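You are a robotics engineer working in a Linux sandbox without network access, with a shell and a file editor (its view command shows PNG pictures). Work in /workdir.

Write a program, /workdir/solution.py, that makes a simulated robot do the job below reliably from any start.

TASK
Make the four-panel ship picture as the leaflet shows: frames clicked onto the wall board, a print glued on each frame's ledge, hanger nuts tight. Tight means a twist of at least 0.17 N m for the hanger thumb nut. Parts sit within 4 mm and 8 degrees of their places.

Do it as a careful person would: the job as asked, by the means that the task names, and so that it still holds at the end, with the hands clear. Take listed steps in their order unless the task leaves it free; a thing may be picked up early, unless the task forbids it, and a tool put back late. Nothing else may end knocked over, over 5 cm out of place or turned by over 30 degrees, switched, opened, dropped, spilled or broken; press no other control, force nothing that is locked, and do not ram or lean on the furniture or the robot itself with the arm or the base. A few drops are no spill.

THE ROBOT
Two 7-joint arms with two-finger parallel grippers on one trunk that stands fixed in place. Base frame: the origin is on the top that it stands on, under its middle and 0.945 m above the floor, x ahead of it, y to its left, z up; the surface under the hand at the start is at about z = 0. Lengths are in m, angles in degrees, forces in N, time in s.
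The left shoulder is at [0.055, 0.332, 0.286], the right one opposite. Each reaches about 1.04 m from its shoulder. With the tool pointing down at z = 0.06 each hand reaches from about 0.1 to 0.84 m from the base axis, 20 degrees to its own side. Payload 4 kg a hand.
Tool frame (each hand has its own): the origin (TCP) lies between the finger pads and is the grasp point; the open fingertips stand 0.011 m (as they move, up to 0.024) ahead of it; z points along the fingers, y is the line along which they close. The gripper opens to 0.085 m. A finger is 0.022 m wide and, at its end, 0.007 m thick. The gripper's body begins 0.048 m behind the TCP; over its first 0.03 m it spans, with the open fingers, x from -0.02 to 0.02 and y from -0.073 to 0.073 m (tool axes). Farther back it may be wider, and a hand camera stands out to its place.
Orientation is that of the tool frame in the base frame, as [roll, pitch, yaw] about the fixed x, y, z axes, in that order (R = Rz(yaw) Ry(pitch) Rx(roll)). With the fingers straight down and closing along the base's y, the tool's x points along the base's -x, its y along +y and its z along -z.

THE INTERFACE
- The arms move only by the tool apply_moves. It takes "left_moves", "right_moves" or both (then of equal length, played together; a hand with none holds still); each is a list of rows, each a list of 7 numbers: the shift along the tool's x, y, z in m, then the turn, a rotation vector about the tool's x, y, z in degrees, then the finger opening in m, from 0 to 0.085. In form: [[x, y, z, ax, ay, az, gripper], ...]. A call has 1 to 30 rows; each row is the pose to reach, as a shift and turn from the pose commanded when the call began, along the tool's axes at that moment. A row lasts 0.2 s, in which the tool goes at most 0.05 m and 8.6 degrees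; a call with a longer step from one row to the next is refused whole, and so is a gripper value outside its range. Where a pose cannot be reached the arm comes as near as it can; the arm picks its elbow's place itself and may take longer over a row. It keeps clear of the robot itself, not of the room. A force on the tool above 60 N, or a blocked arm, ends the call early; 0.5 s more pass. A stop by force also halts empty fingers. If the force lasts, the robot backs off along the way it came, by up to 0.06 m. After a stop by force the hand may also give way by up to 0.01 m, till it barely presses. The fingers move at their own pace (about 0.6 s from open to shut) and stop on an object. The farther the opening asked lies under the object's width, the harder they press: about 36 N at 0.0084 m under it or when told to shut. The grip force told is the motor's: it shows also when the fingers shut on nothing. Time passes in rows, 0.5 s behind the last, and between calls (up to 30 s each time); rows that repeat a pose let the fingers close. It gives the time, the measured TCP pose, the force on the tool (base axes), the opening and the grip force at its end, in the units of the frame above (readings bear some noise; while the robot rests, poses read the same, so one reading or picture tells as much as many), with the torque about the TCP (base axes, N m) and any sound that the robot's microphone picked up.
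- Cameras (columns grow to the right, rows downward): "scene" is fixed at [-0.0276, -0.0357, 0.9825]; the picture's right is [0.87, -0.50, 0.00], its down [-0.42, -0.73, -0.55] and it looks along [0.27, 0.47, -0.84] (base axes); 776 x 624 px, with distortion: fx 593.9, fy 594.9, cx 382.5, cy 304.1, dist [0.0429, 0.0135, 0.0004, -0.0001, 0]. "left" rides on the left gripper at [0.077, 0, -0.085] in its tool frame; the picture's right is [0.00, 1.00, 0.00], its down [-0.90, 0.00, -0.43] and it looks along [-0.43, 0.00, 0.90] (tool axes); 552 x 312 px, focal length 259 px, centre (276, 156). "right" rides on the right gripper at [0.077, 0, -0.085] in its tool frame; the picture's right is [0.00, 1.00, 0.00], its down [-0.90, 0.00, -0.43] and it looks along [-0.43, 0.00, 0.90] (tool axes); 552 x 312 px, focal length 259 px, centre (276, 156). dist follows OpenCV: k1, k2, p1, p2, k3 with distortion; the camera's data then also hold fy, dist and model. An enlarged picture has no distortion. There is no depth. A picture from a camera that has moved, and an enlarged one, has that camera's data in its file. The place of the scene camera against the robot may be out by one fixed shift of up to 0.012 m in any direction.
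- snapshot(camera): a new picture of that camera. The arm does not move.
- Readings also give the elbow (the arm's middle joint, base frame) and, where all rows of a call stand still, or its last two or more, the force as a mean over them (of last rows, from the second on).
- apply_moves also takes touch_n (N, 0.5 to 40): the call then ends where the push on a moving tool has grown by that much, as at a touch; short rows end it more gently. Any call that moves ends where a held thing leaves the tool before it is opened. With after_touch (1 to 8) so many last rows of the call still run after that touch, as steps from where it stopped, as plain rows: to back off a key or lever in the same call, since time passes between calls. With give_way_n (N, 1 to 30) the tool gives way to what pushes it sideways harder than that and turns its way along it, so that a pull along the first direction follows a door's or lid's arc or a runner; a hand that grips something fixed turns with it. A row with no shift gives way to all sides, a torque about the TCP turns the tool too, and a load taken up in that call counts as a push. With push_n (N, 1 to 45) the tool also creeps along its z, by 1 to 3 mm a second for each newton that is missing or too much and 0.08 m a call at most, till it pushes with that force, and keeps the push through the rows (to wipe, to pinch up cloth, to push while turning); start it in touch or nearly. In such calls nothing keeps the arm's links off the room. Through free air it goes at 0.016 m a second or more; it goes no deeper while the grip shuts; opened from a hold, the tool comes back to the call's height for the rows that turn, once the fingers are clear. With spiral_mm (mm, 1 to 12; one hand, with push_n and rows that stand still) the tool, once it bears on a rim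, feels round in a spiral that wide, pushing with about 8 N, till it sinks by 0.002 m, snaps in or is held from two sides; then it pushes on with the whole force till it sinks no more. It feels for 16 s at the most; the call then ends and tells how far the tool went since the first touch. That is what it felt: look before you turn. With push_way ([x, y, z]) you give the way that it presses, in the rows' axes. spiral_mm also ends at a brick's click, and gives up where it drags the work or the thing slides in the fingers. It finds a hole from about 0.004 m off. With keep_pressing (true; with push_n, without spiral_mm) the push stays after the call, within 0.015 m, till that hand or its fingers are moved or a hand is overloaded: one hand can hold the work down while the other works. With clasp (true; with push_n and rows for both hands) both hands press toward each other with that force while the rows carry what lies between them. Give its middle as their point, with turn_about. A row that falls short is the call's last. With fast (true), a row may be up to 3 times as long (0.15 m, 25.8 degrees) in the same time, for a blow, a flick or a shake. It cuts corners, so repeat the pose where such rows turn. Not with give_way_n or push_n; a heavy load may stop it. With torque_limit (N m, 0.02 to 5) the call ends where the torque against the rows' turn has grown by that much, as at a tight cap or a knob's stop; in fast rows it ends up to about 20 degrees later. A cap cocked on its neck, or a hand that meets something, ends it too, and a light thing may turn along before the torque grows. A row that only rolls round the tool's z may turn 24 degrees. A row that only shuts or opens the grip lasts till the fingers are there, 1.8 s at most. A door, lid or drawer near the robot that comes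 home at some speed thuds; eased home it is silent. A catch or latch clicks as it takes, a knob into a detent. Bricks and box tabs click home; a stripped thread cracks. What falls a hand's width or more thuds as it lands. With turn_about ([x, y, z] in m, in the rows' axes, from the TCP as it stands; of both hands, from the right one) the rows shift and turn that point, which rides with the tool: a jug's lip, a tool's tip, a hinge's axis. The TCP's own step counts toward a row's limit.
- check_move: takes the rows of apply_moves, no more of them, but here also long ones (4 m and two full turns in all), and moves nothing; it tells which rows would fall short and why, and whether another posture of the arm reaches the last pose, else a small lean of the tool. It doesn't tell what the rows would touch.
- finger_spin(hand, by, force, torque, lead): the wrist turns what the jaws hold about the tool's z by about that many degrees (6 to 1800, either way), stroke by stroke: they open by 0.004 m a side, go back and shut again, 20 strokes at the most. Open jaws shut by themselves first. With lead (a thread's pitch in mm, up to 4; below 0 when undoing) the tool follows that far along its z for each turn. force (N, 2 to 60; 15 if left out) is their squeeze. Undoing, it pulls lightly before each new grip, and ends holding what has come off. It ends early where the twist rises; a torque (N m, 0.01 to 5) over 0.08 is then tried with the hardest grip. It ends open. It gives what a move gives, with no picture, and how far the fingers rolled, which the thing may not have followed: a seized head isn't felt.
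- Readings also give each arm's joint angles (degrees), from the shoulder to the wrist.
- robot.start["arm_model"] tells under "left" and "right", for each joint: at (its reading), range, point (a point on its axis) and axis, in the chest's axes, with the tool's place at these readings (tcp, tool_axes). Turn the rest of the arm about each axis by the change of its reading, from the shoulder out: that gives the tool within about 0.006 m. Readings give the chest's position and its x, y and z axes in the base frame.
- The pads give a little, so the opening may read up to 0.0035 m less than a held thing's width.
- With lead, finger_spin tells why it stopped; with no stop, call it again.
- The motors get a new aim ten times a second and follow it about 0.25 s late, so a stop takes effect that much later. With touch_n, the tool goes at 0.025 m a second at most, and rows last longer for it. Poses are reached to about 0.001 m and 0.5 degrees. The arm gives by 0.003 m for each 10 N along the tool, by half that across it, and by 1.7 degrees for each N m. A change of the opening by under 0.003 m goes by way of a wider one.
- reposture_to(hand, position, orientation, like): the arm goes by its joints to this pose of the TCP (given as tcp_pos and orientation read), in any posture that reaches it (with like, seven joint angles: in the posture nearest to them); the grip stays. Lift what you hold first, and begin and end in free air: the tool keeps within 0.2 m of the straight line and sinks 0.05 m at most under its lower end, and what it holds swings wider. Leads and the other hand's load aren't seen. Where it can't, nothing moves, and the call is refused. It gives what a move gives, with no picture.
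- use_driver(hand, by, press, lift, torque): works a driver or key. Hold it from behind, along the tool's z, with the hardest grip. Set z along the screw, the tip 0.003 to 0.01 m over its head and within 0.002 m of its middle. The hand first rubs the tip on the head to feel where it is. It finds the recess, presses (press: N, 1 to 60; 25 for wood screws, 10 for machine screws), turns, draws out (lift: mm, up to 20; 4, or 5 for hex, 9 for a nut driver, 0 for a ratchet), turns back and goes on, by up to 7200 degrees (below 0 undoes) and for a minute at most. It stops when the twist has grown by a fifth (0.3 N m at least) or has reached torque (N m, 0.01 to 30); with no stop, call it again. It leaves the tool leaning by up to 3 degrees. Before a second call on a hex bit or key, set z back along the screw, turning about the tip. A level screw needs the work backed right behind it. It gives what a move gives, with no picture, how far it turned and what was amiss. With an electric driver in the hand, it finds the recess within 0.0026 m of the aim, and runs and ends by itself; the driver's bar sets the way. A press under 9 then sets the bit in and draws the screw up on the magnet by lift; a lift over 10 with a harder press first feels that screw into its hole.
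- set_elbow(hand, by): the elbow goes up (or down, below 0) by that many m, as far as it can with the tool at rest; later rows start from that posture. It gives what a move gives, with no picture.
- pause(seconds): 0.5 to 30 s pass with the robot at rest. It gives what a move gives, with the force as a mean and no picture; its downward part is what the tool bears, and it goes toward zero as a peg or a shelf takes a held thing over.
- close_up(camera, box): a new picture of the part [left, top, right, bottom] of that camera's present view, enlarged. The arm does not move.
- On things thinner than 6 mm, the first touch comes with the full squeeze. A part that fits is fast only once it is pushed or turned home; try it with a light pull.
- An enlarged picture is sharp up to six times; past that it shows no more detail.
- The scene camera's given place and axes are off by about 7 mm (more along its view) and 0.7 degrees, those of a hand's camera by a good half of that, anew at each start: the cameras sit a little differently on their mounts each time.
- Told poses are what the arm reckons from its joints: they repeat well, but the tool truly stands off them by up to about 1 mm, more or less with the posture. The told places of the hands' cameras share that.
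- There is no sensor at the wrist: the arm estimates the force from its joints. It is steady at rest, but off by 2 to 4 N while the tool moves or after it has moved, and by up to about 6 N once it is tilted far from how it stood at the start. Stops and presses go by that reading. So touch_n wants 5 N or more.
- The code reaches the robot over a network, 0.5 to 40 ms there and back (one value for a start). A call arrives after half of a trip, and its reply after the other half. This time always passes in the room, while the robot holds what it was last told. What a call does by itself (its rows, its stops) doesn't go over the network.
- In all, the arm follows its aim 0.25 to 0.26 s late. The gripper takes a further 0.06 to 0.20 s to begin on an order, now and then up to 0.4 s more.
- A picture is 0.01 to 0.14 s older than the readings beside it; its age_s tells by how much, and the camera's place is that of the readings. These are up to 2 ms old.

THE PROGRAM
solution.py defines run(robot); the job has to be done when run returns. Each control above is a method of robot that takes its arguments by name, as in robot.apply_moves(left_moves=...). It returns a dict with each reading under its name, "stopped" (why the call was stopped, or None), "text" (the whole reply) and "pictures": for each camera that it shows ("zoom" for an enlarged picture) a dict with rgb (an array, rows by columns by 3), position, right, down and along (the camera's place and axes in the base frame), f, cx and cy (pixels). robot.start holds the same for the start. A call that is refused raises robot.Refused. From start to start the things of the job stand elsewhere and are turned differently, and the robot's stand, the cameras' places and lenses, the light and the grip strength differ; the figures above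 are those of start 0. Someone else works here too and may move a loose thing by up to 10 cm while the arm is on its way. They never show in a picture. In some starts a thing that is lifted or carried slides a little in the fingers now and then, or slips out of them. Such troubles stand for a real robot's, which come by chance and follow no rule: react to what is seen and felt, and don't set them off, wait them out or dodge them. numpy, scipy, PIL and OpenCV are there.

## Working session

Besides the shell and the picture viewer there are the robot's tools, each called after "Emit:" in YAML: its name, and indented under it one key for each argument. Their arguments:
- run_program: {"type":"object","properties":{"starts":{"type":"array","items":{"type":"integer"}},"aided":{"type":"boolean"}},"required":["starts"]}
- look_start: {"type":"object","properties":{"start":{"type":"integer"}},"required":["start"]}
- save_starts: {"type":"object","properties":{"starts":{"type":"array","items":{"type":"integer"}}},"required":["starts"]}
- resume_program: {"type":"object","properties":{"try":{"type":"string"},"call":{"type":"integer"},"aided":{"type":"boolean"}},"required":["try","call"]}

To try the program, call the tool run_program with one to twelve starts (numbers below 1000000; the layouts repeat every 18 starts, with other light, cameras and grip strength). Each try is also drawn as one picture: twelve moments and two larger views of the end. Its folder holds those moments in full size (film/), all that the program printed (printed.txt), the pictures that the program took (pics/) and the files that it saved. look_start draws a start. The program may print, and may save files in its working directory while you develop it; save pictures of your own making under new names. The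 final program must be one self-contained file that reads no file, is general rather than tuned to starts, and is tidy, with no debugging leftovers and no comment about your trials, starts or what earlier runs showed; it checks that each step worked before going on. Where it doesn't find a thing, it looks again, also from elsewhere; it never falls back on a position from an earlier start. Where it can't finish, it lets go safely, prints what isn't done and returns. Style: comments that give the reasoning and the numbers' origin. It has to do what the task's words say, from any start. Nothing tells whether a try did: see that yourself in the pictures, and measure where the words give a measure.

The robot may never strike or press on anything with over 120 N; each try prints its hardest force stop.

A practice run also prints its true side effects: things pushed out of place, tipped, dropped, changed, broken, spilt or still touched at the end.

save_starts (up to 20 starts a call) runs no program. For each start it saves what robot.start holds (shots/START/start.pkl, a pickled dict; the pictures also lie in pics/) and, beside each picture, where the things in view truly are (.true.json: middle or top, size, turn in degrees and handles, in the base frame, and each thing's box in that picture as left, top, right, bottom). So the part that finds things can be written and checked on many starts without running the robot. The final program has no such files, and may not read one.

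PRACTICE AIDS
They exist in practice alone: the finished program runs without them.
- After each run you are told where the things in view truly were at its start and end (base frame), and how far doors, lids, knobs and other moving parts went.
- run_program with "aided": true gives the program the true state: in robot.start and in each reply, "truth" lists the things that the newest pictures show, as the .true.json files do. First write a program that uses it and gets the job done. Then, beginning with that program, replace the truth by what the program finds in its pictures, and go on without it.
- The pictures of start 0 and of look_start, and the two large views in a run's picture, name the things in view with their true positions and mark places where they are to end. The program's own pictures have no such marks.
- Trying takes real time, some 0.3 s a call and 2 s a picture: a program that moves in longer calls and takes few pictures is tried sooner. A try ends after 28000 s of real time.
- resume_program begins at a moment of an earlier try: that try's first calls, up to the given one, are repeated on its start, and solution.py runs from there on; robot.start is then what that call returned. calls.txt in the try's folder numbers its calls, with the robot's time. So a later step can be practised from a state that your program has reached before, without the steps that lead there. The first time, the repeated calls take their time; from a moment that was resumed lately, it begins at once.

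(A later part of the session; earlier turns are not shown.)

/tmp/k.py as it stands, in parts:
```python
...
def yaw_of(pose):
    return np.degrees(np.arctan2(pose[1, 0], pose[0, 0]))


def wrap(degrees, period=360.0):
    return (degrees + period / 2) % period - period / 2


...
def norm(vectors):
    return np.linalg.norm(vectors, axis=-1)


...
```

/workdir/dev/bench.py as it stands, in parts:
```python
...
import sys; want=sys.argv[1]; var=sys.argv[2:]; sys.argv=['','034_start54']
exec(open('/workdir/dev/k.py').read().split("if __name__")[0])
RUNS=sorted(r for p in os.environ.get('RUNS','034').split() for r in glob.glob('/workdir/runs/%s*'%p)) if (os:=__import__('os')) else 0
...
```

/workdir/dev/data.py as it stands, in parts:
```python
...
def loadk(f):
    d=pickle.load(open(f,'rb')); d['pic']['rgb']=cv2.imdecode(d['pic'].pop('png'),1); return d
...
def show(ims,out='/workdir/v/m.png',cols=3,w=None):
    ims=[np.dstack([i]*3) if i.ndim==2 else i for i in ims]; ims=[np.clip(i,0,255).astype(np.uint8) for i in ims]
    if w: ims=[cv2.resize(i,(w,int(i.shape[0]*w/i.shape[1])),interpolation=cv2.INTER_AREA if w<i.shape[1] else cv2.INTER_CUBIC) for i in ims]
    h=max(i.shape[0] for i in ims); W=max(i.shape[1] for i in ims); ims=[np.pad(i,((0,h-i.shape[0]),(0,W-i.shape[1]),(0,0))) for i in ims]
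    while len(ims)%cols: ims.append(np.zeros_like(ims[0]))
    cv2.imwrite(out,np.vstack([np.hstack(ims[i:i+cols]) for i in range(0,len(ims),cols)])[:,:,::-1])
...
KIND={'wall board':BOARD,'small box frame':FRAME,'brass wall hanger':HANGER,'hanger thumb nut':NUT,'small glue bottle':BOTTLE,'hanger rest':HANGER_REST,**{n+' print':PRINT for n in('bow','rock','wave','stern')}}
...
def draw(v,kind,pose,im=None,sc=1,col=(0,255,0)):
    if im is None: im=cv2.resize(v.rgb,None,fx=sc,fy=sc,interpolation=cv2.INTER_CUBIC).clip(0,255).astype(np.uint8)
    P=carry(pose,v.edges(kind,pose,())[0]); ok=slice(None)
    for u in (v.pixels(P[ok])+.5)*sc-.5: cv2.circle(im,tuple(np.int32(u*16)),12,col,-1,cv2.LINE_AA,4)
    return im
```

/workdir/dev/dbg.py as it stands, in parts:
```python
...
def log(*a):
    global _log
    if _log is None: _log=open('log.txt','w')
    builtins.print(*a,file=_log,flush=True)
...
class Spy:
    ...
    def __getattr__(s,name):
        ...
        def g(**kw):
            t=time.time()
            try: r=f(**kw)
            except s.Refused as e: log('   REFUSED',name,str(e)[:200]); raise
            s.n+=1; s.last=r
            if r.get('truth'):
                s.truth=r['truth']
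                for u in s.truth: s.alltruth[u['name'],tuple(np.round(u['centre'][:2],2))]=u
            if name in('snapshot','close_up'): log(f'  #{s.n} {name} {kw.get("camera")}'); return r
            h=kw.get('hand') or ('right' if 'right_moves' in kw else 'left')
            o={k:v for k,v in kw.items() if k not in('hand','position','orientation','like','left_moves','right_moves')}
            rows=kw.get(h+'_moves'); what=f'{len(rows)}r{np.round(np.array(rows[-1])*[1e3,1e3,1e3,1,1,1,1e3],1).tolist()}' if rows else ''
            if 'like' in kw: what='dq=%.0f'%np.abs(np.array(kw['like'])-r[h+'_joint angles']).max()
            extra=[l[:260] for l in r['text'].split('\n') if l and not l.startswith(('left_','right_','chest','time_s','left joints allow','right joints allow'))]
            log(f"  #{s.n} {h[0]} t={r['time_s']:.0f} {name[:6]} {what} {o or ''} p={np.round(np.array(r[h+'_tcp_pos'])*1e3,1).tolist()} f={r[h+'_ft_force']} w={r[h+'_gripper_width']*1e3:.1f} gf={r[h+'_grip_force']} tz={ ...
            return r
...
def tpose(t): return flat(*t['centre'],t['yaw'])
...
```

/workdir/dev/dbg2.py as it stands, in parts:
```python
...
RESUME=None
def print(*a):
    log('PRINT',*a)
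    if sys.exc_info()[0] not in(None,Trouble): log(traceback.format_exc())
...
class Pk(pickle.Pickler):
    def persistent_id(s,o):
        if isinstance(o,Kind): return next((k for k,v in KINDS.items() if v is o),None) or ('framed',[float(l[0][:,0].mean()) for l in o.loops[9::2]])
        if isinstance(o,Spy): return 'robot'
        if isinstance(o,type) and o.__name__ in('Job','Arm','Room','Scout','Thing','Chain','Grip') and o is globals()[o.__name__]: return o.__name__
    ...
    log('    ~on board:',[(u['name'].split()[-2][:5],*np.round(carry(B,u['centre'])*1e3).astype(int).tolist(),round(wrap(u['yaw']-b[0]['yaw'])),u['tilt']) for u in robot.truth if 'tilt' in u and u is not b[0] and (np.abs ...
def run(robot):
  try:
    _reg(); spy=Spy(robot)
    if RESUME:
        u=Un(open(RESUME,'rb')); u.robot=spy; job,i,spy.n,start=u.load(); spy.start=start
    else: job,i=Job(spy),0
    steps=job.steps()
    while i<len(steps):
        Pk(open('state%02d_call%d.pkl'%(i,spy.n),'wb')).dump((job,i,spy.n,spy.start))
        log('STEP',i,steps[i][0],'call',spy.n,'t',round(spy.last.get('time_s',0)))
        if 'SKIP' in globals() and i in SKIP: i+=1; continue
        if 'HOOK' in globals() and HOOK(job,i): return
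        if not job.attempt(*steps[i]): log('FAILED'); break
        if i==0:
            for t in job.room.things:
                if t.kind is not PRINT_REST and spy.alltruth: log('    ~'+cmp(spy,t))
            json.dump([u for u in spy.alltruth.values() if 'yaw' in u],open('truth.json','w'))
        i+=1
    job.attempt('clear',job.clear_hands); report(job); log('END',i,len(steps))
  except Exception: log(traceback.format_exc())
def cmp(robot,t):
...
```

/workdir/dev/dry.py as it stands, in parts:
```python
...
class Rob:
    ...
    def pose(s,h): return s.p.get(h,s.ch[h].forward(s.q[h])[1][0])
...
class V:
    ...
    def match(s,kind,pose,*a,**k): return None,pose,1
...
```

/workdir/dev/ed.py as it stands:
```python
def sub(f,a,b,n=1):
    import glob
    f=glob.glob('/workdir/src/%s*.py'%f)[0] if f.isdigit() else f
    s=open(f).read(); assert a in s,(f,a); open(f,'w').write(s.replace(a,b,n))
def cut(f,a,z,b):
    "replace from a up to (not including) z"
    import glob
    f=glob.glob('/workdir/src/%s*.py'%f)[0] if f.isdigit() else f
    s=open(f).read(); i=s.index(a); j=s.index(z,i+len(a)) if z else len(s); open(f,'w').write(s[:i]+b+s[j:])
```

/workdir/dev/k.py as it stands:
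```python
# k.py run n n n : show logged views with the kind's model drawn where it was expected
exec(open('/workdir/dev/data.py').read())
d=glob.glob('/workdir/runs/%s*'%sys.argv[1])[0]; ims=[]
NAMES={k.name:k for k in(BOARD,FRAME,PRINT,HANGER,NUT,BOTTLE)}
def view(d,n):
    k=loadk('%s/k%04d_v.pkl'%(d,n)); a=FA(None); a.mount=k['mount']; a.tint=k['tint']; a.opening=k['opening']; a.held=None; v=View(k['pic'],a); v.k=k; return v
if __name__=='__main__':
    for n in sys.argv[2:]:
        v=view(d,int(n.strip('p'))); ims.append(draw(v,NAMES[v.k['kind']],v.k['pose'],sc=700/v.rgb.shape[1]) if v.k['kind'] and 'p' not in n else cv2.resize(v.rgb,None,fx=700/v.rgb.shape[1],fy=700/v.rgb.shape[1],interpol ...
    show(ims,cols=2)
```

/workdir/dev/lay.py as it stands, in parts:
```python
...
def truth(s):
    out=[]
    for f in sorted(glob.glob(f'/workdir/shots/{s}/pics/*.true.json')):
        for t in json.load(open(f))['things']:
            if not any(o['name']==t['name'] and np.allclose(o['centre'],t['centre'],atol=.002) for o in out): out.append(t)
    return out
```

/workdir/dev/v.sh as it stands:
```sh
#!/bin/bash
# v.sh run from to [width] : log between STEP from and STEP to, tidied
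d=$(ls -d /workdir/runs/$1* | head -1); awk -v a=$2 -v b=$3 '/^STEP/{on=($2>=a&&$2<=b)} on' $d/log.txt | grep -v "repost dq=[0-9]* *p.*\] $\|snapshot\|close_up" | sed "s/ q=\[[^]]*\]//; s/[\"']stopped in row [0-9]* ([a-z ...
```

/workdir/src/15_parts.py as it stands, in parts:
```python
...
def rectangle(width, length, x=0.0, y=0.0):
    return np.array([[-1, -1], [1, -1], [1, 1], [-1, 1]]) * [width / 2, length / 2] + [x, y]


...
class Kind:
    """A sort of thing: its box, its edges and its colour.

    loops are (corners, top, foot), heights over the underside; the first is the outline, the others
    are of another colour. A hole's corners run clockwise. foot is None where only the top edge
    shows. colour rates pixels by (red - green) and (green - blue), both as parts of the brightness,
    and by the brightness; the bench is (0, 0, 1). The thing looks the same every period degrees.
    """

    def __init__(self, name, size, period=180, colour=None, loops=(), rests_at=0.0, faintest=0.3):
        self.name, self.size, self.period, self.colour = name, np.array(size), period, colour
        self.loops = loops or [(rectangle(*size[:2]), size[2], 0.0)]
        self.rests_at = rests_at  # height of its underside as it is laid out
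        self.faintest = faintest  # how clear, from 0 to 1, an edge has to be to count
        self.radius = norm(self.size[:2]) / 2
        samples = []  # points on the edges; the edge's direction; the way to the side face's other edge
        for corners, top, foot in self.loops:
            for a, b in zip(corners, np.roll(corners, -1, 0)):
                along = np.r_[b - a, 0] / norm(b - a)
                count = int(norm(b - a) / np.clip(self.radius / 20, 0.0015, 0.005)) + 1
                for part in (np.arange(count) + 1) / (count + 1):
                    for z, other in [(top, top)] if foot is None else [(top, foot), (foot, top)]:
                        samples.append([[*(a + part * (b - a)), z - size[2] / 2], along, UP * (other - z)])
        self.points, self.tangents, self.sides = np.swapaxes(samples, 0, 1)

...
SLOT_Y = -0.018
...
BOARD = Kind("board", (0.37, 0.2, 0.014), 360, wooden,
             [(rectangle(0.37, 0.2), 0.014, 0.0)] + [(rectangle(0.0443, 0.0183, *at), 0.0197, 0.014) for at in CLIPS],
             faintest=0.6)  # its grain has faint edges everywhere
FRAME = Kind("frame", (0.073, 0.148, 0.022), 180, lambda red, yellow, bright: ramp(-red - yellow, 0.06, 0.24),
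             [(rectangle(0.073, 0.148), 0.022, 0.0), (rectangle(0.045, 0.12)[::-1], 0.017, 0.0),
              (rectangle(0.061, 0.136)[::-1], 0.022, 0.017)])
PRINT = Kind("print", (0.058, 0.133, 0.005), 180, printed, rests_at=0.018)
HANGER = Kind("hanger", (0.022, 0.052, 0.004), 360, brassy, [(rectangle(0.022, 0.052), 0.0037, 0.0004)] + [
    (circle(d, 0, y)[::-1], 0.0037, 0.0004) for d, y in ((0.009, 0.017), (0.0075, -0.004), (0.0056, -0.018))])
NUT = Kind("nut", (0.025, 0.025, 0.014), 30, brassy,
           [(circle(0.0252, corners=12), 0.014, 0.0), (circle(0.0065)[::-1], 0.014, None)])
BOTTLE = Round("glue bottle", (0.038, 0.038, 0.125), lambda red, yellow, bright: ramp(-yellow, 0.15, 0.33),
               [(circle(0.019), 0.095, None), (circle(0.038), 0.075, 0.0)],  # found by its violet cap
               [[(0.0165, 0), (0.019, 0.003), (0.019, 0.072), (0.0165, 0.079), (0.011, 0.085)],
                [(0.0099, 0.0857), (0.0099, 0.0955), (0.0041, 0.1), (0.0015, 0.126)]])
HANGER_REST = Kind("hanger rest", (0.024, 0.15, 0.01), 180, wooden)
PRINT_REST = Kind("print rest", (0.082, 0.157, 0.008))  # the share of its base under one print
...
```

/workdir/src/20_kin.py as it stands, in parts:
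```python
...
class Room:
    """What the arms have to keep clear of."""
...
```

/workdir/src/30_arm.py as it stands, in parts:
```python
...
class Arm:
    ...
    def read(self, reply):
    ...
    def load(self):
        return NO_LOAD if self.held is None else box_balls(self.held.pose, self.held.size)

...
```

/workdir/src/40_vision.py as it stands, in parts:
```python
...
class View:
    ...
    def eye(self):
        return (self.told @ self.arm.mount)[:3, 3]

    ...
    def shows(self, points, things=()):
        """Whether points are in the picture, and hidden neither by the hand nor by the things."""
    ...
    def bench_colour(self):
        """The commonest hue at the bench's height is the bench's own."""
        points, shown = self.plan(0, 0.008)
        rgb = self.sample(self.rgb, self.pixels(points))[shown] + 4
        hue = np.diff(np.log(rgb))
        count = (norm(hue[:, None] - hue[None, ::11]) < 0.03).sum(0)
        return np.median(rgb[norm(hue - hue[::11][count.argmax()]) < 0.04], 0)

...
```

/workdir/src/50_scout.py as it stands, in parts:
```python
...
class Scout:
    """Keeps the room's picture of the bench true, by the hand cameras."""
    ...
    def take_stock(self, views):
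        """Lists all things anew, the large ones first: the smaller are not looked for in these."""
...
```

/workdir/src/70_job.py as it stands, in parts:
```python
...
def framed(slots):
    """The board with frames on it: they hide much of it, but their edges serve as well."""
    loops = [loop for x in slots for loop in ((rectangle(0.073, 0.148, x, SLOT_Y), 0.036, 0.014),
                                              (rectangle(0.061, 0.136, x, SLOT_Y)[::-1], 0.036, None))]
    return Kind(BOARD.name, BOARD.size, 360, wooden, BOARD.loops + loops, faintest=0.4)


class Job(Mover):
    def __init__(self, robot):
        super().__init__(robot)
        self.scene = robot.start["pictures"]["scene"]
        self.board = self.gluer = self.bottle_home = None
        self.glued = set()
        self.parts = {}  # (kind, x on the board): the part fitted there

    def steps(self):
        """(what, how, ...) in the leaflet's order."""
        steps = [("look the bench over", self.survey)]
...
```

```bash
cd /workdir && grep -a "~see_board" runs/035*/log.txt | sed 's/runs\/035_start//; s/\/log.txt: *~see_board board//' | awk '{k=$1; if(c[k]++<5) print}' | cut -c1-120 | head -50
```

```text
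109 n=431 share=0.92 d=[-0.2, 1.4, 0.0] r=[0.0, 0.0, 0.3] | vs truth [0.4, 1.3, -8.0] yaw 0.1 tilt 0/0
109 n=625 share=0.74 d=[1.7, -1.8, 0.0] r=[0.0, 0.0, -0.3] | vs truth [-1.3, -0.4, -8.0] yaw -0.1 tilt 0/0
109 n=766 share=0.77 d=[-0.1, 0.1, 0.0] r=[0.0, 0.0, -0.0] | vs truth [-1.2, -0.4, -8.0] yaw -0.2 tilt 0/0
109 n=588 share=0.87 d=[-1.6, -0.3, 0.0] r=[0.0, 0.0, -0.0] | vs truth [-1.6, 1.3, -8.0] yaw -0.2 tilt 0/0
109 n=616 share=0.89 d=[-0.2, 0.4, 0.0] r=[0.0, 0.0, -0.1] | vs truth [-1.2, 1.5, -8.0] yaw -0.2 tilt 0/0
110 n=420 share=0.88 d=[-0.7, 2.0, 0.0] r=[0.0, 0.0, 0.4] | vs truth [1.4, 0.5, -8.0] yaw 1.0 tilt 0/0
110 n=520 share=0.96 d=[1.1, -1.0, 0.0] r=[0.0, 0.0, -0.4] | vs truth [-0.6, -1.6, -8.0] yaw 0.6 tilt 0/0
110 n=547 share=0.96 d=[-0.7, -0.2, 0.0] r=[0.0, 0.0, 0.0] | vs truth [-0.8, -1.0, -8.0] yaw 0.6 tilt 0/0
110 n=707 share=0.95 d=[0.3, 0.3, 0.0] r=[0.0, 0.0, -0.0] | vs truth [-0.5, -0.2, -8.0] yaw 0.6 tilt 0/0
110 n=701 share=0.95 d=[-0.2, -0.2, 0.0] r=[0.0, 0.0, -0.0] | vs truth [-0.7, -0.0, -8.0] yaw 0.6 tilt 0/0
112 n=414 share=0.98 d=[-0.4, -2.0, 0.0] r=[0.0, 0.0, -0.1] | vs truth [-1.5, -0.9, -8.0] yaw -0.3 tilt 0/0
112 n=289 share=0.92 d=[0.5, 2.0, 0.0] r=[0.0, 0.0, 0.1] | vs truth [0.5, -1.4, -8.0] yaw -0.2 tilt 0/0
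112 n=492 share=0.96 d=[-0.3, 0.1, 0.0] r=[0.0, 0.0, -0.0] | vs truth [0.6, -1.1, -8.0] yaw -0.2 tilt 0/0
112 n=492 share=0.95 d=[0.1, -0.0, 0.0] r=[0.0, 0.0, -0.0] | vs truth [0.6, -1.2, -8.0] yaw -0.2 tilt 0/0
112 n=492 share=0.96 d=[0.3, -0.1, 0.0] r=[0.0, 0.0, 0.0] | vs truth [0.5, -1.5, -8.0] yaw -0.2 tilt 0/0
113 n=433 share=0.96 d=[2.1, 3.6, 0.0] r=[0.0, 0.0, 0.2] | vs truth [0.9, 1.1, -8.0] yaw -0.0 tilt 0/0
113 n=392 share=0.96 d=[-1.7, -1.1, 0.0] r=[0.0, 0.0, -0.1] | vs truth [-0.2, 2.9, -8.0] yaw -0.2 tilt 0/0
113 n=398 share=0.96 d=[0.3, -0.1, 0.0] r=[0.0, 0.0, 0.0] | vs truth [-0.3, 2.6, -8.0] yaw -0.1 tilt 0/0
113 n=397 share=0.97 d=[0.4, -0.1, 0.0] r=[0.0, 0.0, 0.0] | vs truth [-0.4, 2.1, -8.0] yaw -0.1 tilt 0/0
113 n=392 share=0.99 d=[-0.0, 0.2, 0.0] r=[0.0, 0.0, -0.0] | vs truth [-0.3, 2.2, -8.0] yaw -0.1 tilt 0/0
115 n=409 share=0.92 d=[1.1, 1.2, 0.0] r=[0.0, 0.0, -0.1] | vs truth [-0.7, -0.3, -8.0] yaw -0.1 tilt 0/0
115 n=425 share=0.93 d=[-0.9, -1.4, 0.0] r=[0.0, 0.0, 0.1] | vs truth [0.7, -1.2, -8.0] yaw -0.0 tilt 0/0
115 n=426 share=0.92 d=[0.1, -0.1, 0.0] r=[0.0, 0.0, 0.0] | vs truth [0.9, -1.1, -8.0] yaw 0.0 tilt 0/0
115 n=425 share=0.91 d=[0.1, 0.5, 0.0] r=[0.0, 0.0, -0.0] | vs truth [0.4, -1.0, -8.0] yaw -0.0 tilt 0/0
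115 n=312 share=0.92 d=[-0.1, -0.5, 0.0] r=[0.0, 0.0, -0.1] | vs truth [0.8, -1.1, -8.0] yaw -0.1 tilt 0/0
116 n=437 share=0.92 d=[1.3, 0.4, 0.0] r=[0.0, 0.0, -0.5] | vs truth [-0.0, -1.5, -8.0] yaw -0.5 tilt 0/0
116 n=507 share=0.90 d=[-1.8, -0.4, 0.0] r=[0.0, 0.0, 0.4] | vs truth [-0.4, 0.4, -8.0] yaw -0.1 tilt 0/0
116 n=531 share=0.92 d=[0.2, -0.2, 0.0] r=[0.0, 0.0, 0.1] | vs truth [-0.6, 0.1, -8.0] yaw -0.0 tilt 0/0
116 n=346 share=0.86 d=[-0.1, -0.1, 0.0] r=[0.0, 0.0, 0.1] | vs truth [-0.7, 0.3, -8.0] yaw 0.1 tilt 0/0
116 n=545 share=0.94 d=[0.1, 0.1, 0.0] r=[0.0, 0.0, -0.0] | vs truth [-0.6, 0.1, -8.0] yaw 0.1 tilt 0/0
118 n=440 share=0.92 d=[-1.9, 3.4, 0.0] r=[0.0, 0.0, 1.1] | vs truth [1.6, 0.8, -8.0] yaw 0.5 tilt 0/0
118 n=559 share=0.91 d=[0.8, -2.1, 0.0] r=[0.0, 0.0, -0.9] | vs truth [-0.5, -0.0, -8.0] yaw -0.4 tilt 0/0
118 n=666 share=0.90 d=[-0.3, 0.2, 0.0] r=[0.0, 0.0, -0.0] | vs truth [-0.3, 0.3, -8.0] yaw -0.5 tilt 0/0
118 n=715 share=0.90 d=[0.0, -1.0, 0.0] r=[0.0, 0.0, 0.0] | vs truth [-1.3, 0.2, -8.0] yaw -0.5 tilt 0/0
118 n=723 share=0.91 d=[0.6, 0.8, 0.0] r=[0.0, 0.0, -0.0] | vs truth [-0.5, -0.4, -8.0] yaw -0.5 tilt 0/0
119 n=496 share=0.92 d=[2.5, 0.4, 0.0] r=[0.0, 0.0, 0.5] | vs truth [1.4, 0.2, -8.0] yaw -0.3 tilt 0/0
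119 n=396 share=0.90 d=[-2.4, -0.4, 0.0] r=[0.0, 0.0, -0.5] | vs truth [-1.1, -0.3, -8.0] yaw -0.7 tilt 0/0
119 n=295 share=0.95 d=[0.8, 0.5, 0.0] r=[0.0, 0.0, -0.1] | vs truth [-0.3, 0.2, -8.0] yaw -0.8 tilt 0/0
119 n=398 share=0.91 d=[-1.1, -0.5, 0.0] r=[0.0, 0.0, 0.2] | vs truth [-1.4, -0.3, -8.0] yaw -0.6 tilt 0/0
119 n=398 share=0.90 d=[0.4, -0.1, 0.0] r=[0.0, 0.0, -0.0] | vs truth [-1.0, -0.4, -8.0] yaw -0.6 tilt 0/0
120 n=401 share=0.93 d=[-0.0, 1.8, 0.0] r=[0.0, 0.0, -0.4] | vs truth [1.3, 0.3, -8.0] yaw 0.0 tilt 0/0
120 n=494 share=0.93 d=[-0.2, -0.4, 0.0] r=[0.0, 0.0, -0.1] | vs truth [0.8, 0.5, -8.0] yaw -0.1 tilt 0/0
120 n=626 share=0.94 d=[-0.4, 0.6, 0.0] r=[0.0, 0.0, 0.1] | vs truth [1.4, 1.0, -8.0] yaw 0.0 tilt 0/0
120 n=723 share=0.95 d=[0.5, -0.2, 0.0] r=[0.0, 0.0, -0.0] | vs truth [1.2, 0.5, -8.0] yaw 0.0 tilt 0/0
120 n=723 share=0.96 d=[0.2, 0.0, 0.0] r=[0.0, 0.0, 0.0] | vs truth [1.2, 0.3, -8.0] yaw 0.0 tilt 0/0
122 n=425 share=0.89 d=[-1.7, 1.5, 0.0] r=[0.0, 0.0, 0.9] | vs truth [1.1, 1.4, -8.0] yaw 1.4 tilt 0/0
122 n=521 share=0.95 d=[0.9, -1.3, 0.0] r=[0.0, 0.0, -0.6] | vs truth [-0.2, 0.5, -8.0] yaw 0.8 tilt 0/0
122 n=453 share=0.94 d=[-1.2, 0.8, 0.0] r=[0.0, 0.0, 0.7] | vs truth [0.7, 1.7, -8.0] yaw 1.4 tilt 0/0
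122 n=476 share=0.93 d=[0.1, -0.0, 0.0] r=[0.0, 0.0, 0.1] | vs truth [0.6, 1.6, -8.0] yaw 1.5 tilt 0/0
122 n=479 share=0.93 d=[-0.2, 0.1, 0.0] r=[0.0, 0.0, -0.0] | vs truth [0.8, 1.8, -8.0] yaw 1.4 tilt 0/0
```

```bash
cd /workdir && cat > /tmp/e.py <<'EOF'
import sys; sys.path.insert(0,'/workdir/dev')
from ed import *
sub('15','''are of another colour. A hole's corners run clockwise. foot is None where only the top edge
    shows. colour rates''','''are of another colour; steps are loops within one colour. A hole's corners run clockwise. foot is
    None where only the top edge shows. colour rates''')
sub('15','loops=(), rests_at','loops=(), steps=(), rests_at')
sub('15','for corners, top, foot in self.loops:','for corners, top, foot in [*self.loops, *steps]:')
sub('15','''(rectangle(0.045, 0.12)[::-1], 0.017, 0.0),
              (rectangle(0.061, 0.136)[::-1], 0.022, 0.017)])''','''(rectangle(0.045, 0.12)[::-1], 0.017, 0.0)],
             [(rectangle(0.061, 0.136)[::-1], 0.022, 0.017)])''')
cut('70','    loops = [loop for x in slots','\n\nclass Job','''    frames = [(rectangle(0.073, 0.148, x, SLOT_Y), 0.036, 0.014) for x in slots]
    rims = [(rectangle(0.061, 0.136, x, SLOT_Y)[::-1], 0.036, None) for x in slots]
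    return Kind(BOARD.name, BOARD.size, 360, wooden, BOARD.loops + frames, rims, faintest=0.4)
''')
f='/workdir/dev/dbg2.py'
sub(f,"o.loops[9::2]","o.loops[9:]")
sub(f,"""def print(*a):
    log('PRINT',*a)""","""class Enough(BaseException): pass
MAXCALLS=1300; MAXPRINT=14; _np=[0]
def print(*a):
    log('PRINT',*a); _np[0]+=1
    if _np[0]>MAXPRINT: raise Enough()""")
sub(f,"  except Exception: log(","  except Enough: log('ENOUGH')\n  except Exception: log(")
sub(f,"def run(robot):","""_seek=Scout.seek; _miss=[0]
def _sk(self,thing):
    log('    ~seek',thing.name,np.round(thing.pose[:3,3],3).tolist()); r=_seek(self,thing)
    if not r:
        log('PRINT (lost %s)'%thing.name); _miss[0]+=1
        if _miss[0]>2: raise Enough()
    return r
Scout.seek=_sk
def run(robot):""")
sub('/workdir/dev/dbg.py',"            t=time.time()\n","            t=time.time()\n            if s.n>globals().get('MAXCALLS',9999): raise Enough()\n")
EOF
python3 /tmp/e.py
cat > dev/t_sv.py <<'EOF'
# offline take_stock on logged surveys: t_sv.py runprefix...
import sys; A=sys.argv[1:]; sys.argv=['','035']
exec(open('/workdir/dev/k.py').read().split("if __name__")[0])
import multiprocessing as mp, json; cv2.setNumThreads(1)
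def one(d):
    L=open(d+'/log.txt').read(); 
    if 'STEP 1 ' not in L: return d+' no survey'
    end=int(L.split('STEP 1 ')[1].split('call ')[1].split()[0])
    ns=[n for n in sorted(int(f[-10:-6]) for f in glob.glob(d+'/k????_v.pkl')) if n<=end]
    last={}; allk=sorted(glob.glob(d+'/k????_v.pkl'))
    for f in allk:
        k=loadk(f)
        if not np.allclose(k['mount'],np.eye(4)) and k['side'] not in last: last[k['side']]=k
        if len(last)==2: break
    V=[view(d,n) for n in ns]
    for v in V:
        if v.k['side'] in last: v.arm.mount=last[v.k['side']]['mount']
        v.arm.tint=[u.k['tint'] for u in V if u.k['side']==v.k['side']][-1]
        if v.arm.tint is None: v.arm.tint=v.bench_colour()
    V=[v for v in V if v.eye[2]>.38]
    s=Scout(Room()); s.take_stock(V); T=json.load(open(d+'/truth.json')); out=[]; used=set()
    for t in s.room.things:
        if t.kind is PRINT_REST: continue
        c=[(norm(np.subtract(u['centre'][:2],t.pose[:2,3])),i) for i,u in enumerate(T) if KIND.get(u['name']) is t.kind]
        e,i=min(c,default=(9,-1)); used.add(i if e<.02 else -1)
        ye=wrap(yaw_of(t.pose)-T[i]['yaw']-90*(t.kind is HANGER_REST),180 if t.kind is HANGER else 360 if t.kind is PRINT else t.kind.period)
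        if e>.006 or abs(ye)>8 and t.kind is not NUT or t.kind is PRINT and t.name!=T[i]['name']: out.append('%s %s e=%.0f yaw %.0f'%(t.name,np.round(t.pose[:2,3],2),e*1e3,ye))
    for k,c in((FRAME,4),(PRINT,4),(HANGER,2),(NUT,2),(BOTTLE,1),(HANGER_REST,1)):
        n=sum(t.kind is k for t in s.room.things)
        if n<c: out.append('ONLY %d %s'%(n,k.name))
    return '%s %d views leaflet %s %s'%(d[14:],len(V),s.room.leaflet is not None,out)
with mp.Pool(2) as P:
    for r in P.imap(one,[d for a in A for d in sorted(glob.glob('/workdir/runs/%s*'%a))]): print(r)
EOF
OMP_NUM_THREADS=1 python3 dev/t_sv.py 035 034
```

```text
035_start109 7 views leaflet True []
035_start110 7 views leaflet True ['frame [0.49 0.99] e=7 yaw -0', 'ONLY 1 nut']
035_start112 7 views leaflet True ['ONLY 1 nut']
035_start113 7 views leaflet True []
035_start115 7 views leaflet True []
035_start116 7 views leaflet True []
035_start118 7 views leaflet True ['hanger [0.36 0.67] e=6 yaw -1']
035_start119 7 views leaflet True []
035_start120 7 views leaflet True []
035_start122 7 views leaflet True ['frame [0.47 0.55] e=9 yaw 1', 'hanger [0.32 0.45] e=8 yaw 2', 'ONLY 0 glue bottle']
035_start125 7 views leaflet True []
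035_start54 7 views leaflet True []
034_start54 7 views leaflet True []
034_start55 7 views leaflet True []
034_start56 7 views leaflet True ['ONLY 1 nut']
034_start57 7 views leaflet True []
034_start59 7 views leaflet True ['stern print [0.42 0.11] e=8 yaw -0', 'rock print [0.42 0.2 ] e=10 yaw 0', 'nut [0.46 0.01] e=8 yaw -13']
034_start60 7 views leaflet True ['hanger [0.17 0.7 ] e=9 yaw -0', 'hanger rest [0.22 0.71] e=21 yaw 1']
```

```bash
cd /workdir && dev/v.sh 035_start112 1 1 150 | grep -v "see_board" | head -32; echo;  dev/v.sh 035_start119 1 1 150 | grep -v "see_board"| head -24
```

```text
STEP 1 click on frame 1 call 40 t 0
    ~inspect frame n=463 share=0.32 d=[-2.8,8.0,-0.4] r=[-1.3,0,-0.1] | vs truth [188.4,-142.3,-0.4] yaw 85.9 tilt 1/0
    ~inspect frame n=460 share=0.27 d=[0.8,-1.4,3.0] r=[0.1,-0.9,-0.4] | vs truth [-168.9,-166.6,2.7] yaw -85.5 tilt 1/0
    ~inspect frame n=463 share=0.32 d=[-2.8,8.0,-0.4] r=[-1.3,0,-0.1] | vs truth [188.4,-142.3,-0.4] yaw 85.9 tilt 1/0
    ~inspect frame n=460 share=0.27 d=[0.8,-1.4,3.0] r=[0.1,-0.9,-0.4] | vs truth [-168.9,-166.6,2.7] yaw -85.5 tilt 1/0
    ~inspect frame n=418 share=0.38 d=[-0.4,-4.1,12.0] r=[-0.7,-0.4,-0.1] | vs truth [-167.3,-177.4,27.0] yaw -85.1 tilt 1/0
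    ~inspect frame n=418 share=0.39 d=[0,0,0.0] r=[0,0,0.0] | vs truth [-167.3,-177.4,27.1] yaw -85.1 tilt 1/0
    ~inspect frame n=430 share=0.34 d=[-0.2,1.6,-9.0] r=[-0.7,-0.9,-0.1] | vs truth [-167.3,-171.7,27.0] yaw -85.1 tilt 1/0
    ~inspect frame n=430 share=0.33 d=[0,0,0.0] r=[0.5,0.2,-0.1] | vs truth [-167.3,-171.7,27.0] yaw -85.2 tilt 1/0
    ~inspect frame n=447 share=0.67 d=[8.0,5.7,7.6] r=[0.2,-1.1,1.8] | vs truth [4.1,-0.9,7.6] yaw 0.1 tilt 1/0
    ~inspect frame n=447 share=0.66 d=[-0.3,-0.7,-0.2] r=[2.3,-0.9,0.2] | vs truth [4.6,-1.4,7.4] yaw 0.3 tilt 3/0
    ~inspect frame n=447 share=0.67 d=[8.0,5.7,7.6] r=[0.2,-1.1,1.8] | vs truth [4.1,-0.9,7.6] yaw 0.1 tilt 1/0
    ~inspect frame n=447 share=0.66 d=[-0.3,-0.7,-0.2] r=[2.3,-0.9,0.2] | vs truth [4.6,-1.4,7.4] yaw 0.3 tilt 3/0
    ~inspect frame n=447 share=0.62 d=[8.0,5.4,-7.6] r=[1.2,-1.5,2.0] | vs truth [4.3,-1.1,7.4] yaw 0.3 tilt 2/0
    ~inspect frame n=447 share=0.71 d=[-0.4,-0.4,0.2] r=[1.5,-0.4,-0.1] | vs truth [4.5,-1.5,7.6] yaw 0.2 tilt 3/0
    ~inspect frame n=406 share=0.49 d=[9.7,4.7,-4.6] r=[-1.7,0.4,1.4] | vs truth [5.6,0.1,31.4] yaw -0.3 tilt 2/0
    ~inspect frame n=407 share=0.49 d=[0.2,-0.4,-1.2] r=[0.2,0.1,0.1] | vs truth [6.1,0.1,30.3] yaw -0.3 tilt 2/0
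    ~pick frame at [0.375,0.946,0.021] left cost 7 tilt 0 final True
  #54 l t=173 1r[0,0,0,0,0,0,82.0]  p=[326.3,936.7,109.1] f=[-1.0,-0.3,-1.8] w=82.3 gf=0.0 tz=-0.01 
  #56 l t=175 1r[-0.3,0.1,0.2,0,0,0,82.0]  p=[375.4,945.9,116.0] f=[-1.0,-0.3,-1.3] w=82.3 gf=0.1 tz=-0.01 
    ~reach_for frame n=438 share=0.68 d=[0.1,-6.5,-0.4] r=[0.1,-1.8,-0.3] | vs truth [9.5,-3.8,9.6] yaw -0.2 tilt 2/0
  #58 l t=176 2r[6.5,0,50.0,0,0,0.2,82.0]  p=[381.4,943.5,65.8] f=[-1.2,-0.8,-0.1] w=82.3 gf=0.0 tz=-0.02 
    ~reach_for frame n=438 share=0.57 d=[0.4,-1.6,-0.7] r=[-0.2,-1.7,-0.2] | vs truth [11.1,-4.2,9.3] yaw -0.3 tilt 2/0
  #60 l t=178 8r[0.7,-0.2,30.0,0,0,0.1,82.0] T6 p=[381.3,943.2,36.0] f=[-1.3,-1.5,-0.3] w=82.3 gf=0.0 tz=-0.02 
  #61 l t=180 1r[0,0,0,0,0,0,0.0]  p=[382.1,943.4,36.3] f=[-1.1,-0.2,2.3] w=13.9 gf=34.8 tz=-0.12 
PRINT click on frame 1: the frame is not between the fingers
  #62 l t=182 4r[0,0,0,0,0,0,0.0]  p=[382.0,943.3,36.4] f=[-1.7,-0.5,1.0] w=13.9 gf=35.1 tz=-0.1 
  #63 l t=183 1r[0,0,0,0,0,0,23.9]  p=[382.0,943.2,36.1] f=[0.0,-0.9,-0.7] w=24.0 gf=0.1 tz=-0.11 
  #64 l t=184 3r[0,0,-80.0,0,0,0,23.9]  p=[382.1,943.3,115.6] f=[-0.8,-0.3,-1.3] w=24.0 gf=0.1 tz=-0.04 
  #65 r t=185 4r[0,0,0,0,0,0,85.0]  p=[156.2,-589.1,367.9] f=[-2.3,2.4,1.2] w=85.2 gf=0.0 tz=-0.16 
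    ~inspect frame n=446 share=0.37 d=[11.3,6.8,-1.9] r=[-0.3,0,0.1] | vs truth [-3.7,-17.9,8.1] yaw -0.1 tilt 0/0
    ~inspect frame n=447 share=0.37 d=[0,0,0.1] r=[-0.1,0.3,-0.0] | vs truth [-3.7,-17.9,8.2] yaw -0.1 tilt 0/0

STEP 1 click on frame 1 call 38 t 0
    ~pick frame at [0.484,0.981,0.011] left cost 21 tilt 12 final False
  #45 l t=154 1r[0,0,0,0,0,0,40.0]  p=[156.3,588.7,368.1] f=[-1.7,1.6,-0.6] w=40.4 gf=0.1 tz=-0.07 
  #47 l t=159 1r[0,-0.5,-0.1,0,0,0,40.0]  p=[512.7,917.7,108.4] f=[0,-1.7,-0.5] w=40.8 gf=0.1 tz=-0.16 
    ~reach_for frame n=353 share=0.77 d=[1.9,-0.4,-0.8] r=[0.3,0,0.1] | vs truth [0.1,-0.1,-0.8] yaw -0.6 tilt 0/0
  #49 l t=160 2r[1.9,0.7,50.4,0,0,-0.1,40.0]  p=[523.2,925.1,59.6] f=[-1.0,1.0,-1.5] w=40.8 gf=0.0 tz=-0.04 
    ~reach_for frame n=295 share=0.83 d=[0.7,0.6,-0.4] r=[0.2,0,-0.1] | vs truth [0.3,0.5,-0.4] yaw -0.6 tilt 0/0
  #51 l t=162 8r[0.3,-0.2,30.1,0,0,0.1,40.0] T6 p=[528.4,928.4,30.5] f=[-1.0,0.1,-2.3] w=40.8 gf=0.0 tz=-0.08 
  #52 l t=163 1r[0,0,0,0,0,0,0.0]  p=[528.4,928.4,30.4] f=[-1.8,0.1,-1.7] w=14.0 gf=25.0 tz=-0.07 
  #53 l t=164 3r[12.5,0,-58.7,0,0,0,0.0]  p=[527.5,929.2,90.2] f=[-1.4,-0.8,-1.7] w=14.0 gf=25.1 tz=-0.02 
  #56 l t=174 20r[-16.1,-0.1,78.2,0,0,0,0.0] T6 p=[459.9,906.8,49.9] f=[0.2,-0.1,-1.0] w=14.0 gf=24.9 tz=-0.01 [TOUCH
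  #57 l t=174 1r[0,0,0,0,0,0,40.0]  p=[460.0,906.9,49.9] f=[-0.8,-0.2,-0.3] w=40.0 gf=0.1 tz=-0.03 
  #58 l t=176 3r[0,0,-80.0,0,0,0,40.0]  p=[467.5,892.0,127.8] f=[0.7,-1.3,-0.8] w=40.0 gf=0.1 tz=-0.21 
    ~pick frame at [0.4,0.875,0.011] left cost 27 tilt 24 final True
  #59 l t=177 1r[0,0,0,0,0,0,82.0]  p=[467.7,892.5,128.5] f=[0.3,-0.5,-0.3] w=82.4 gf=0.0 tz=-0.19 
  #61 l t=181 1r[0.2,0.2,0,0,0,0,82.0]  p=[373.0,859.4,102.2] f=[0.5,-0.2,-1.9] w=82.4 gf=0.0 tz=-0.1 
    ~reach_for frame n=445 share=0.52 d=[-4.3,-5.9,1.4] r=[0.3,0.3,1.8] | vs truth [6.3,3.5,-11.6] yaw -0.2 tilt 0/22
PRINT click on frame 1: the frame is not where it was
  #63 l t=182 4r[0,0,0,0,0,0,82.0]  p=[373.0,859.3,102.2] f=[0.6,-0.3,-1.7] w=82.4 gf=0.0 tz=-0.08 
  #64 r t=184 4r[0,0,0,0,0,0,85.0]  p=[155.1,-589.9,367.7] f=[-1.0,-0.5,-1.6] w=85.2 gf=0.0 tz=0.17 
    ~inspect frame n=464 share=0.61 d=[-3.2,3.2,-3.4] r=[0.1,0.3,1.3] | vs truth [-2.2,0,-16.4] yaw -0.7 tilt 0/22
    ~inspect frame n=464 share=0.59 d=[0,0.1,0.1] r=[-0.1,0.2,-0.0] | vs truth [-2.3,-0.1,-16.3] yaw -0.7 tilt 1/22
    ~inspect frame n=464 share=0.61 d=[-3.2,3.2,-3.4] r=[0.1,0.3,1.3] | vs truth [-2.2,0,-16.4] yaw -0.7 tilt 0/22
    ~inspect frame n=464 share=0.59 d=[0,0.1,0.1] r=[-0.1,0.2,-0.0] | vs truth [-2.3,-0.1,-16.3] yaw -0.7 tilt 1/22
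```

```bash
cd /workdir && cat > dev/t_sh.py <<'EOF'
# share statistics of right and wrong fits from the logs
import re,sys,glob,numpy as np,collections
D=collections.defaultdict(list)
for a in sys.argv[1:]:
  for d in glob.glob('/workdir/runs/%s*/log.txt'%a):
    for l in open(d,errors='ignore'):
        m=re.match(r'\s+~(\w+) ([a-z ]+) n=(\d+) share=([\d.]+).*vs truth \[(.*)\] yaw (\S+) tilt (\d+)/(\d+)',l)
        if m:
            e=np.array(eval(m[5]+',')); e[2]+=8*(m[2]=='board'); ok=np.linalg.norm(e)<3 and (abs(float(m[6]))<4 or m[2] in('nut','glue bottle')) and abs(int(m[7])-int(m[8]))<6; bad=np.linalg.norm(e)>4.5
            if ok or bad: D[m[2],m[1],ok].append(float(m[4]))
for k in sorted(D): print(k,len(D[k]),np.round(np.percentile(D[k],[0,2,10,50,90,98,100]),2))
EOF
python3 dev/t_sh.py 035; grep -a "pick frame" runs/035_start122/log.txt | tail -2; dev/v.sh 035_start122 4 4 150 | grep -v "see_board" | grep "~" | tail -3
```

```text
('board', 'board_from', True) 22 [0.59 0.59 0.78 0.88 0.99 1.   1.  ]
('board', 'see_board', True) 136 [0.74 0.86 0.89 0.94 0.97 0.99 1.  ]
('frame', 'inspect', np.False_) 6614 [0.05 0.13 0.19 0.34 0.46 0.55 0.86]
('frame', 'inspect', True) 50 [0.65 0.7  0.72 0.8  0.89 0.9  0.91]
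('frame', 'reach_for', np.False_) 37 [0.33 0.34 0.44 0.53 0.73 0.78 0.8 ]
('frame', 'reach_for', True) 44 [0.55 0.56 0.58 0.8  0.88 0.9  0.92]
('frame', 'see_load', np.False_) 3 [0.43 0.44 0.48 0.68 0.71 0.72 0.72]
('frame', 'see_load', True) 60 [0.68 0.68 0.72 0.8  0.9  0.94 0.94]
    ~pick frame at [0.28, 0.517, 0.011] left cost 25 tilt 12 final True
    ~pick frame at [0.472, 0.538, 0.011] left cost 13 tilt 12 final True
    ~inspect frame n=114 share=0.85 d=[9.6,3.0,8.4] r=[0.5,-0.9,1.5] | vs truth [2.1,12.5,-5.6] yaw 1.8 tilt 1/0
    ~inspect frame n=112 share=0.86 d=[-0.1,0,0.3] r=[0.5,-0.4,0.1] | vs truth [2.1,12.4,-5.3] yaw 2.0 tilt 2/0
    ~on board: [('box',-45,-18,25,0,0),('box',-134,-18,25,1,0),('box',44,-18,25,1,0)]
```

```bash
cd /workdir && for d in runs/035*; do grep -a -B1 "~reach_for frame" $d/log.txt | grep -v "^--" | paste - - | sed "s/^ */$(basename $d | cut -c10-) /; s/close_up left\|snapshot left//; s/~reach_for frame//; s/ \+/ /g" | python3 -c "
import sys,re,numpy as np
for l in sys.stdin:
    m=re.search(r'share=([\d.]+).*truth \[(.*)\] yaw \S+ tilt \d+/(\d+)',l); e=np.linalg.norm(eval(m[2]))
    if int(m[3])<3 and (e>3 and float(m[1])>.58 or e<3 and float(m[1])<.68): print(l.strip()[:150])
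"; done; dev/v.sh 035_start122 4 4 150 | grep  "~" | head -8
```

```text
109 #57 	 n=456 share=0.59 d=[-0.7, 0.3, -1.0] r=[-0.1, -0.6, 0.3] | vs truth [-0.9, -0.4, -1.0] yaw 0.3 tilt 1/0
109 #764 	 n=456 share=0.74 d=[0.8, 3.0, -1.7] r=[-0.1, -0.2, 0.1] | vs truth [5.5, 0.6, -1.7] yaw -0.3 tilt 0/0
109 #766 	 n=456 share=0.77 d=[-0.2, 0.1, -0.2] r=[-0.2, -0.1, 0.0] | vs truth [5.4, 0.5, -0.2] yaw -0.3 tilt 0/0
112 #57 	 n=438 share=0.68 d=[0.1, -6.5, -0.4] r=[0.1, -1.8, -0.3] | vs truth [9.5, -3.8, 9.6] yaw -0.2 tilt 2/0
115 #145 	 n=189 share=0.63 d=[1.3, 0.5, -0.3] r=[0.3, 0.5, -0.1] | vs truth [1.0, -692.5, -0.3] yaw 87.3 tilt 1/0
116 #118 	 n=456 share=0.58 d=[0.5, -1.7, -0.1] r=[0.1, 0.4, -0.4] | vs truth [-0.0, 0.9, -0.1] yaw 0.1 tilt 0/0
116 #134 	 n=456 share=0.57 d=[1.4, 0.5, 0.1] r=[-0.3, -1.2, -0.2] | vs truth [-1.2, 1.3, 0.1] yaw 0.1 tilt 1/0
116 #136 	 n=456 share=0.55 d=[0.2, -0.4, -0.2] r=[-0.2, -0.3, -0.0] | vs truth [-1.1, 1.4, -0.2] yaw 0.2 tilt 0/0
116 #147 	 n=456 share=0.58 d=[1.6, 0.4, 0.1] r=[-0.5, -0.9, -0.2] | vs truth [-1.0, 1.4, 0.1] yaw 0.1 tilt 1/0
116 #149 	 n=456 share=0.56 d=[0.1, -1.6, 0.0] r=[0.1, 0.1, 0.1] | vs truth [0.1, 1.2, 0.0] yaw 0.3 tilt 0/0
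116 #235 	 n=456 share=0.74 d=[0.2, 3.6, -0.6] r=[0.0, 0.0, 0.0] | vs truth [4.7, 0.3, -0.6] yaw -0.4 tilt 0/0
118 #56 	 n=438 share=0.66 d=[0.1, -0.4, -0.5] r=[0.0, -0.0, -0.1] | vs truth [-0.8, -0.2, -0.5] yaw -0.2 tilt 0/0
118 #82 	 n=456 share=0.59 d=[1.5, 0.2, -0.3] r=[0.1, 0.7, 0.2] | vs truth [-1.3, 1.1, -0.3] yaw -0.3 tilt 1/0
125 #49 	 n=456 share=0.65 d=[1.5, -1.0, -0.4] r=[0.2, 0.5, 0.2] | vs truth [0.0, 1.0, -0.4] yaw 0.6 tilt 1/0
125 #93 	 n=456 share=0.80 d=[0.4, 4.7, -0.3] r=[-0.1, 0.3, -0.0] | vs truth [5.0, 0.7, -0.3] yaw -0.3 tilt 0/0
125 #95 	 n=456 share=0.72 d=[-0.2, 0.2, -0.2] r=[-0.2, 0.1, 0.0] | vs truth [4.7, 0.5, -0.2] yaw -0.3 tilt 0/0
    ~see_board board n=877 share=0.97 d=[0.4,0.3,0.0] r=[0,0,-0.1] | vs truth [-0.1,0,-8.0] yaw 0.6 tilt 0/0
    ~inspect frame n=72 share=0.51 d=[6.5,0.6,-6.1] r=[-5.0,1.2,1.5] | vs truth [5.5,0.6,-20.1] yaw -87.6 tilt 5/0
    ~inspect frame n=72 share=0.54 d=[-0.6,0.4,1.5] r=[-1.5,0.7,0.7] | vs truth [5.0,1.2,-18.6] yaw -87.0 tilt 7/0
    ~inspect frame n=72 share=0.51 d=[6.5,0.6,-6.1] r=[-5.0,1.2,1.5] | vs truth [5.5,0.6,-20.1] yaw -87.6 tilt 5/0
    ~inspect frame n=72 share=0.54 d=[-0.6,0.4,1.5] r=[-1.5,0.7,0.7] | vs truth [5.0,1.2,-18.6] yaw -87.0 tilt 7/0
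    ~inspect frame n=303 share=0.43 d=[-0.1,5.5,4.5] r=[-0.7,1.5,-0.3] | vs truth [-1.4,5.5,5.5] yaw -89.3 tilt 2/0
    ~inspect frame n=299 share=0.45 d=[0,0,-0.2] r=[-0.2,0.1,0.0] | vs truth [-1.4,5.5,5.3] yaw -89.3 tilt 2/0
    ~inspect frame n=326 share=0.47 d=[-1.4,8.4,-9.4] r=[-1.6,1.5,-0.3] | vs truth [-3.1,8.3,12.6] yaw -89.3 tilt 2/0
```

```bash
cd /workdir && cat > dev/kk.py <<'EOF'
# kk.py name run:n run:n ... : views (gamma) with true pose drawn; suffix p = plain
import sys; A=sys.argv[1:]; sys.argv=['','035']
exec(open('/workdir/dev/k.py').read().split("if __name__")[0])
for a in A[1:]:
    r,n=a.split(':'); v=view(glob.glob('/workdir/runs/%s*'%r)[0],int(n.strip('pg'))); v.rgb=255*(v.rgb/255)**.6; sc=760/v.rgb.shape[1]
    if 'p' in n: ims.append(cv2.resize(v.rgb,None,fx=sc,fy=sc,interpolation=cv2.INTER_CUBIC)); continue
    c=[u for u in v.k['truth'] if A[0] in u['name']]; p=v.k['pose'] if v.k['pose'] is not None else v.tool
    u=min(c,key=lambda u:norm(u['centre']-p[:3,3])); kind=KIND[u['name']]; P=p if 'g' in n else tpose(u)
    if kind is BOARD: P[2,3]=.007
    ims.append(draw(v,kind,P,sc=sc))
show(ims,cols=2)
EOF
OMP_NUM_THREADS=1 python3 dev/kk.py "box frame" 035_start125:93p 035_start125:93 035_start116:136p 035_start116:136
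```

```text
(no output)
```

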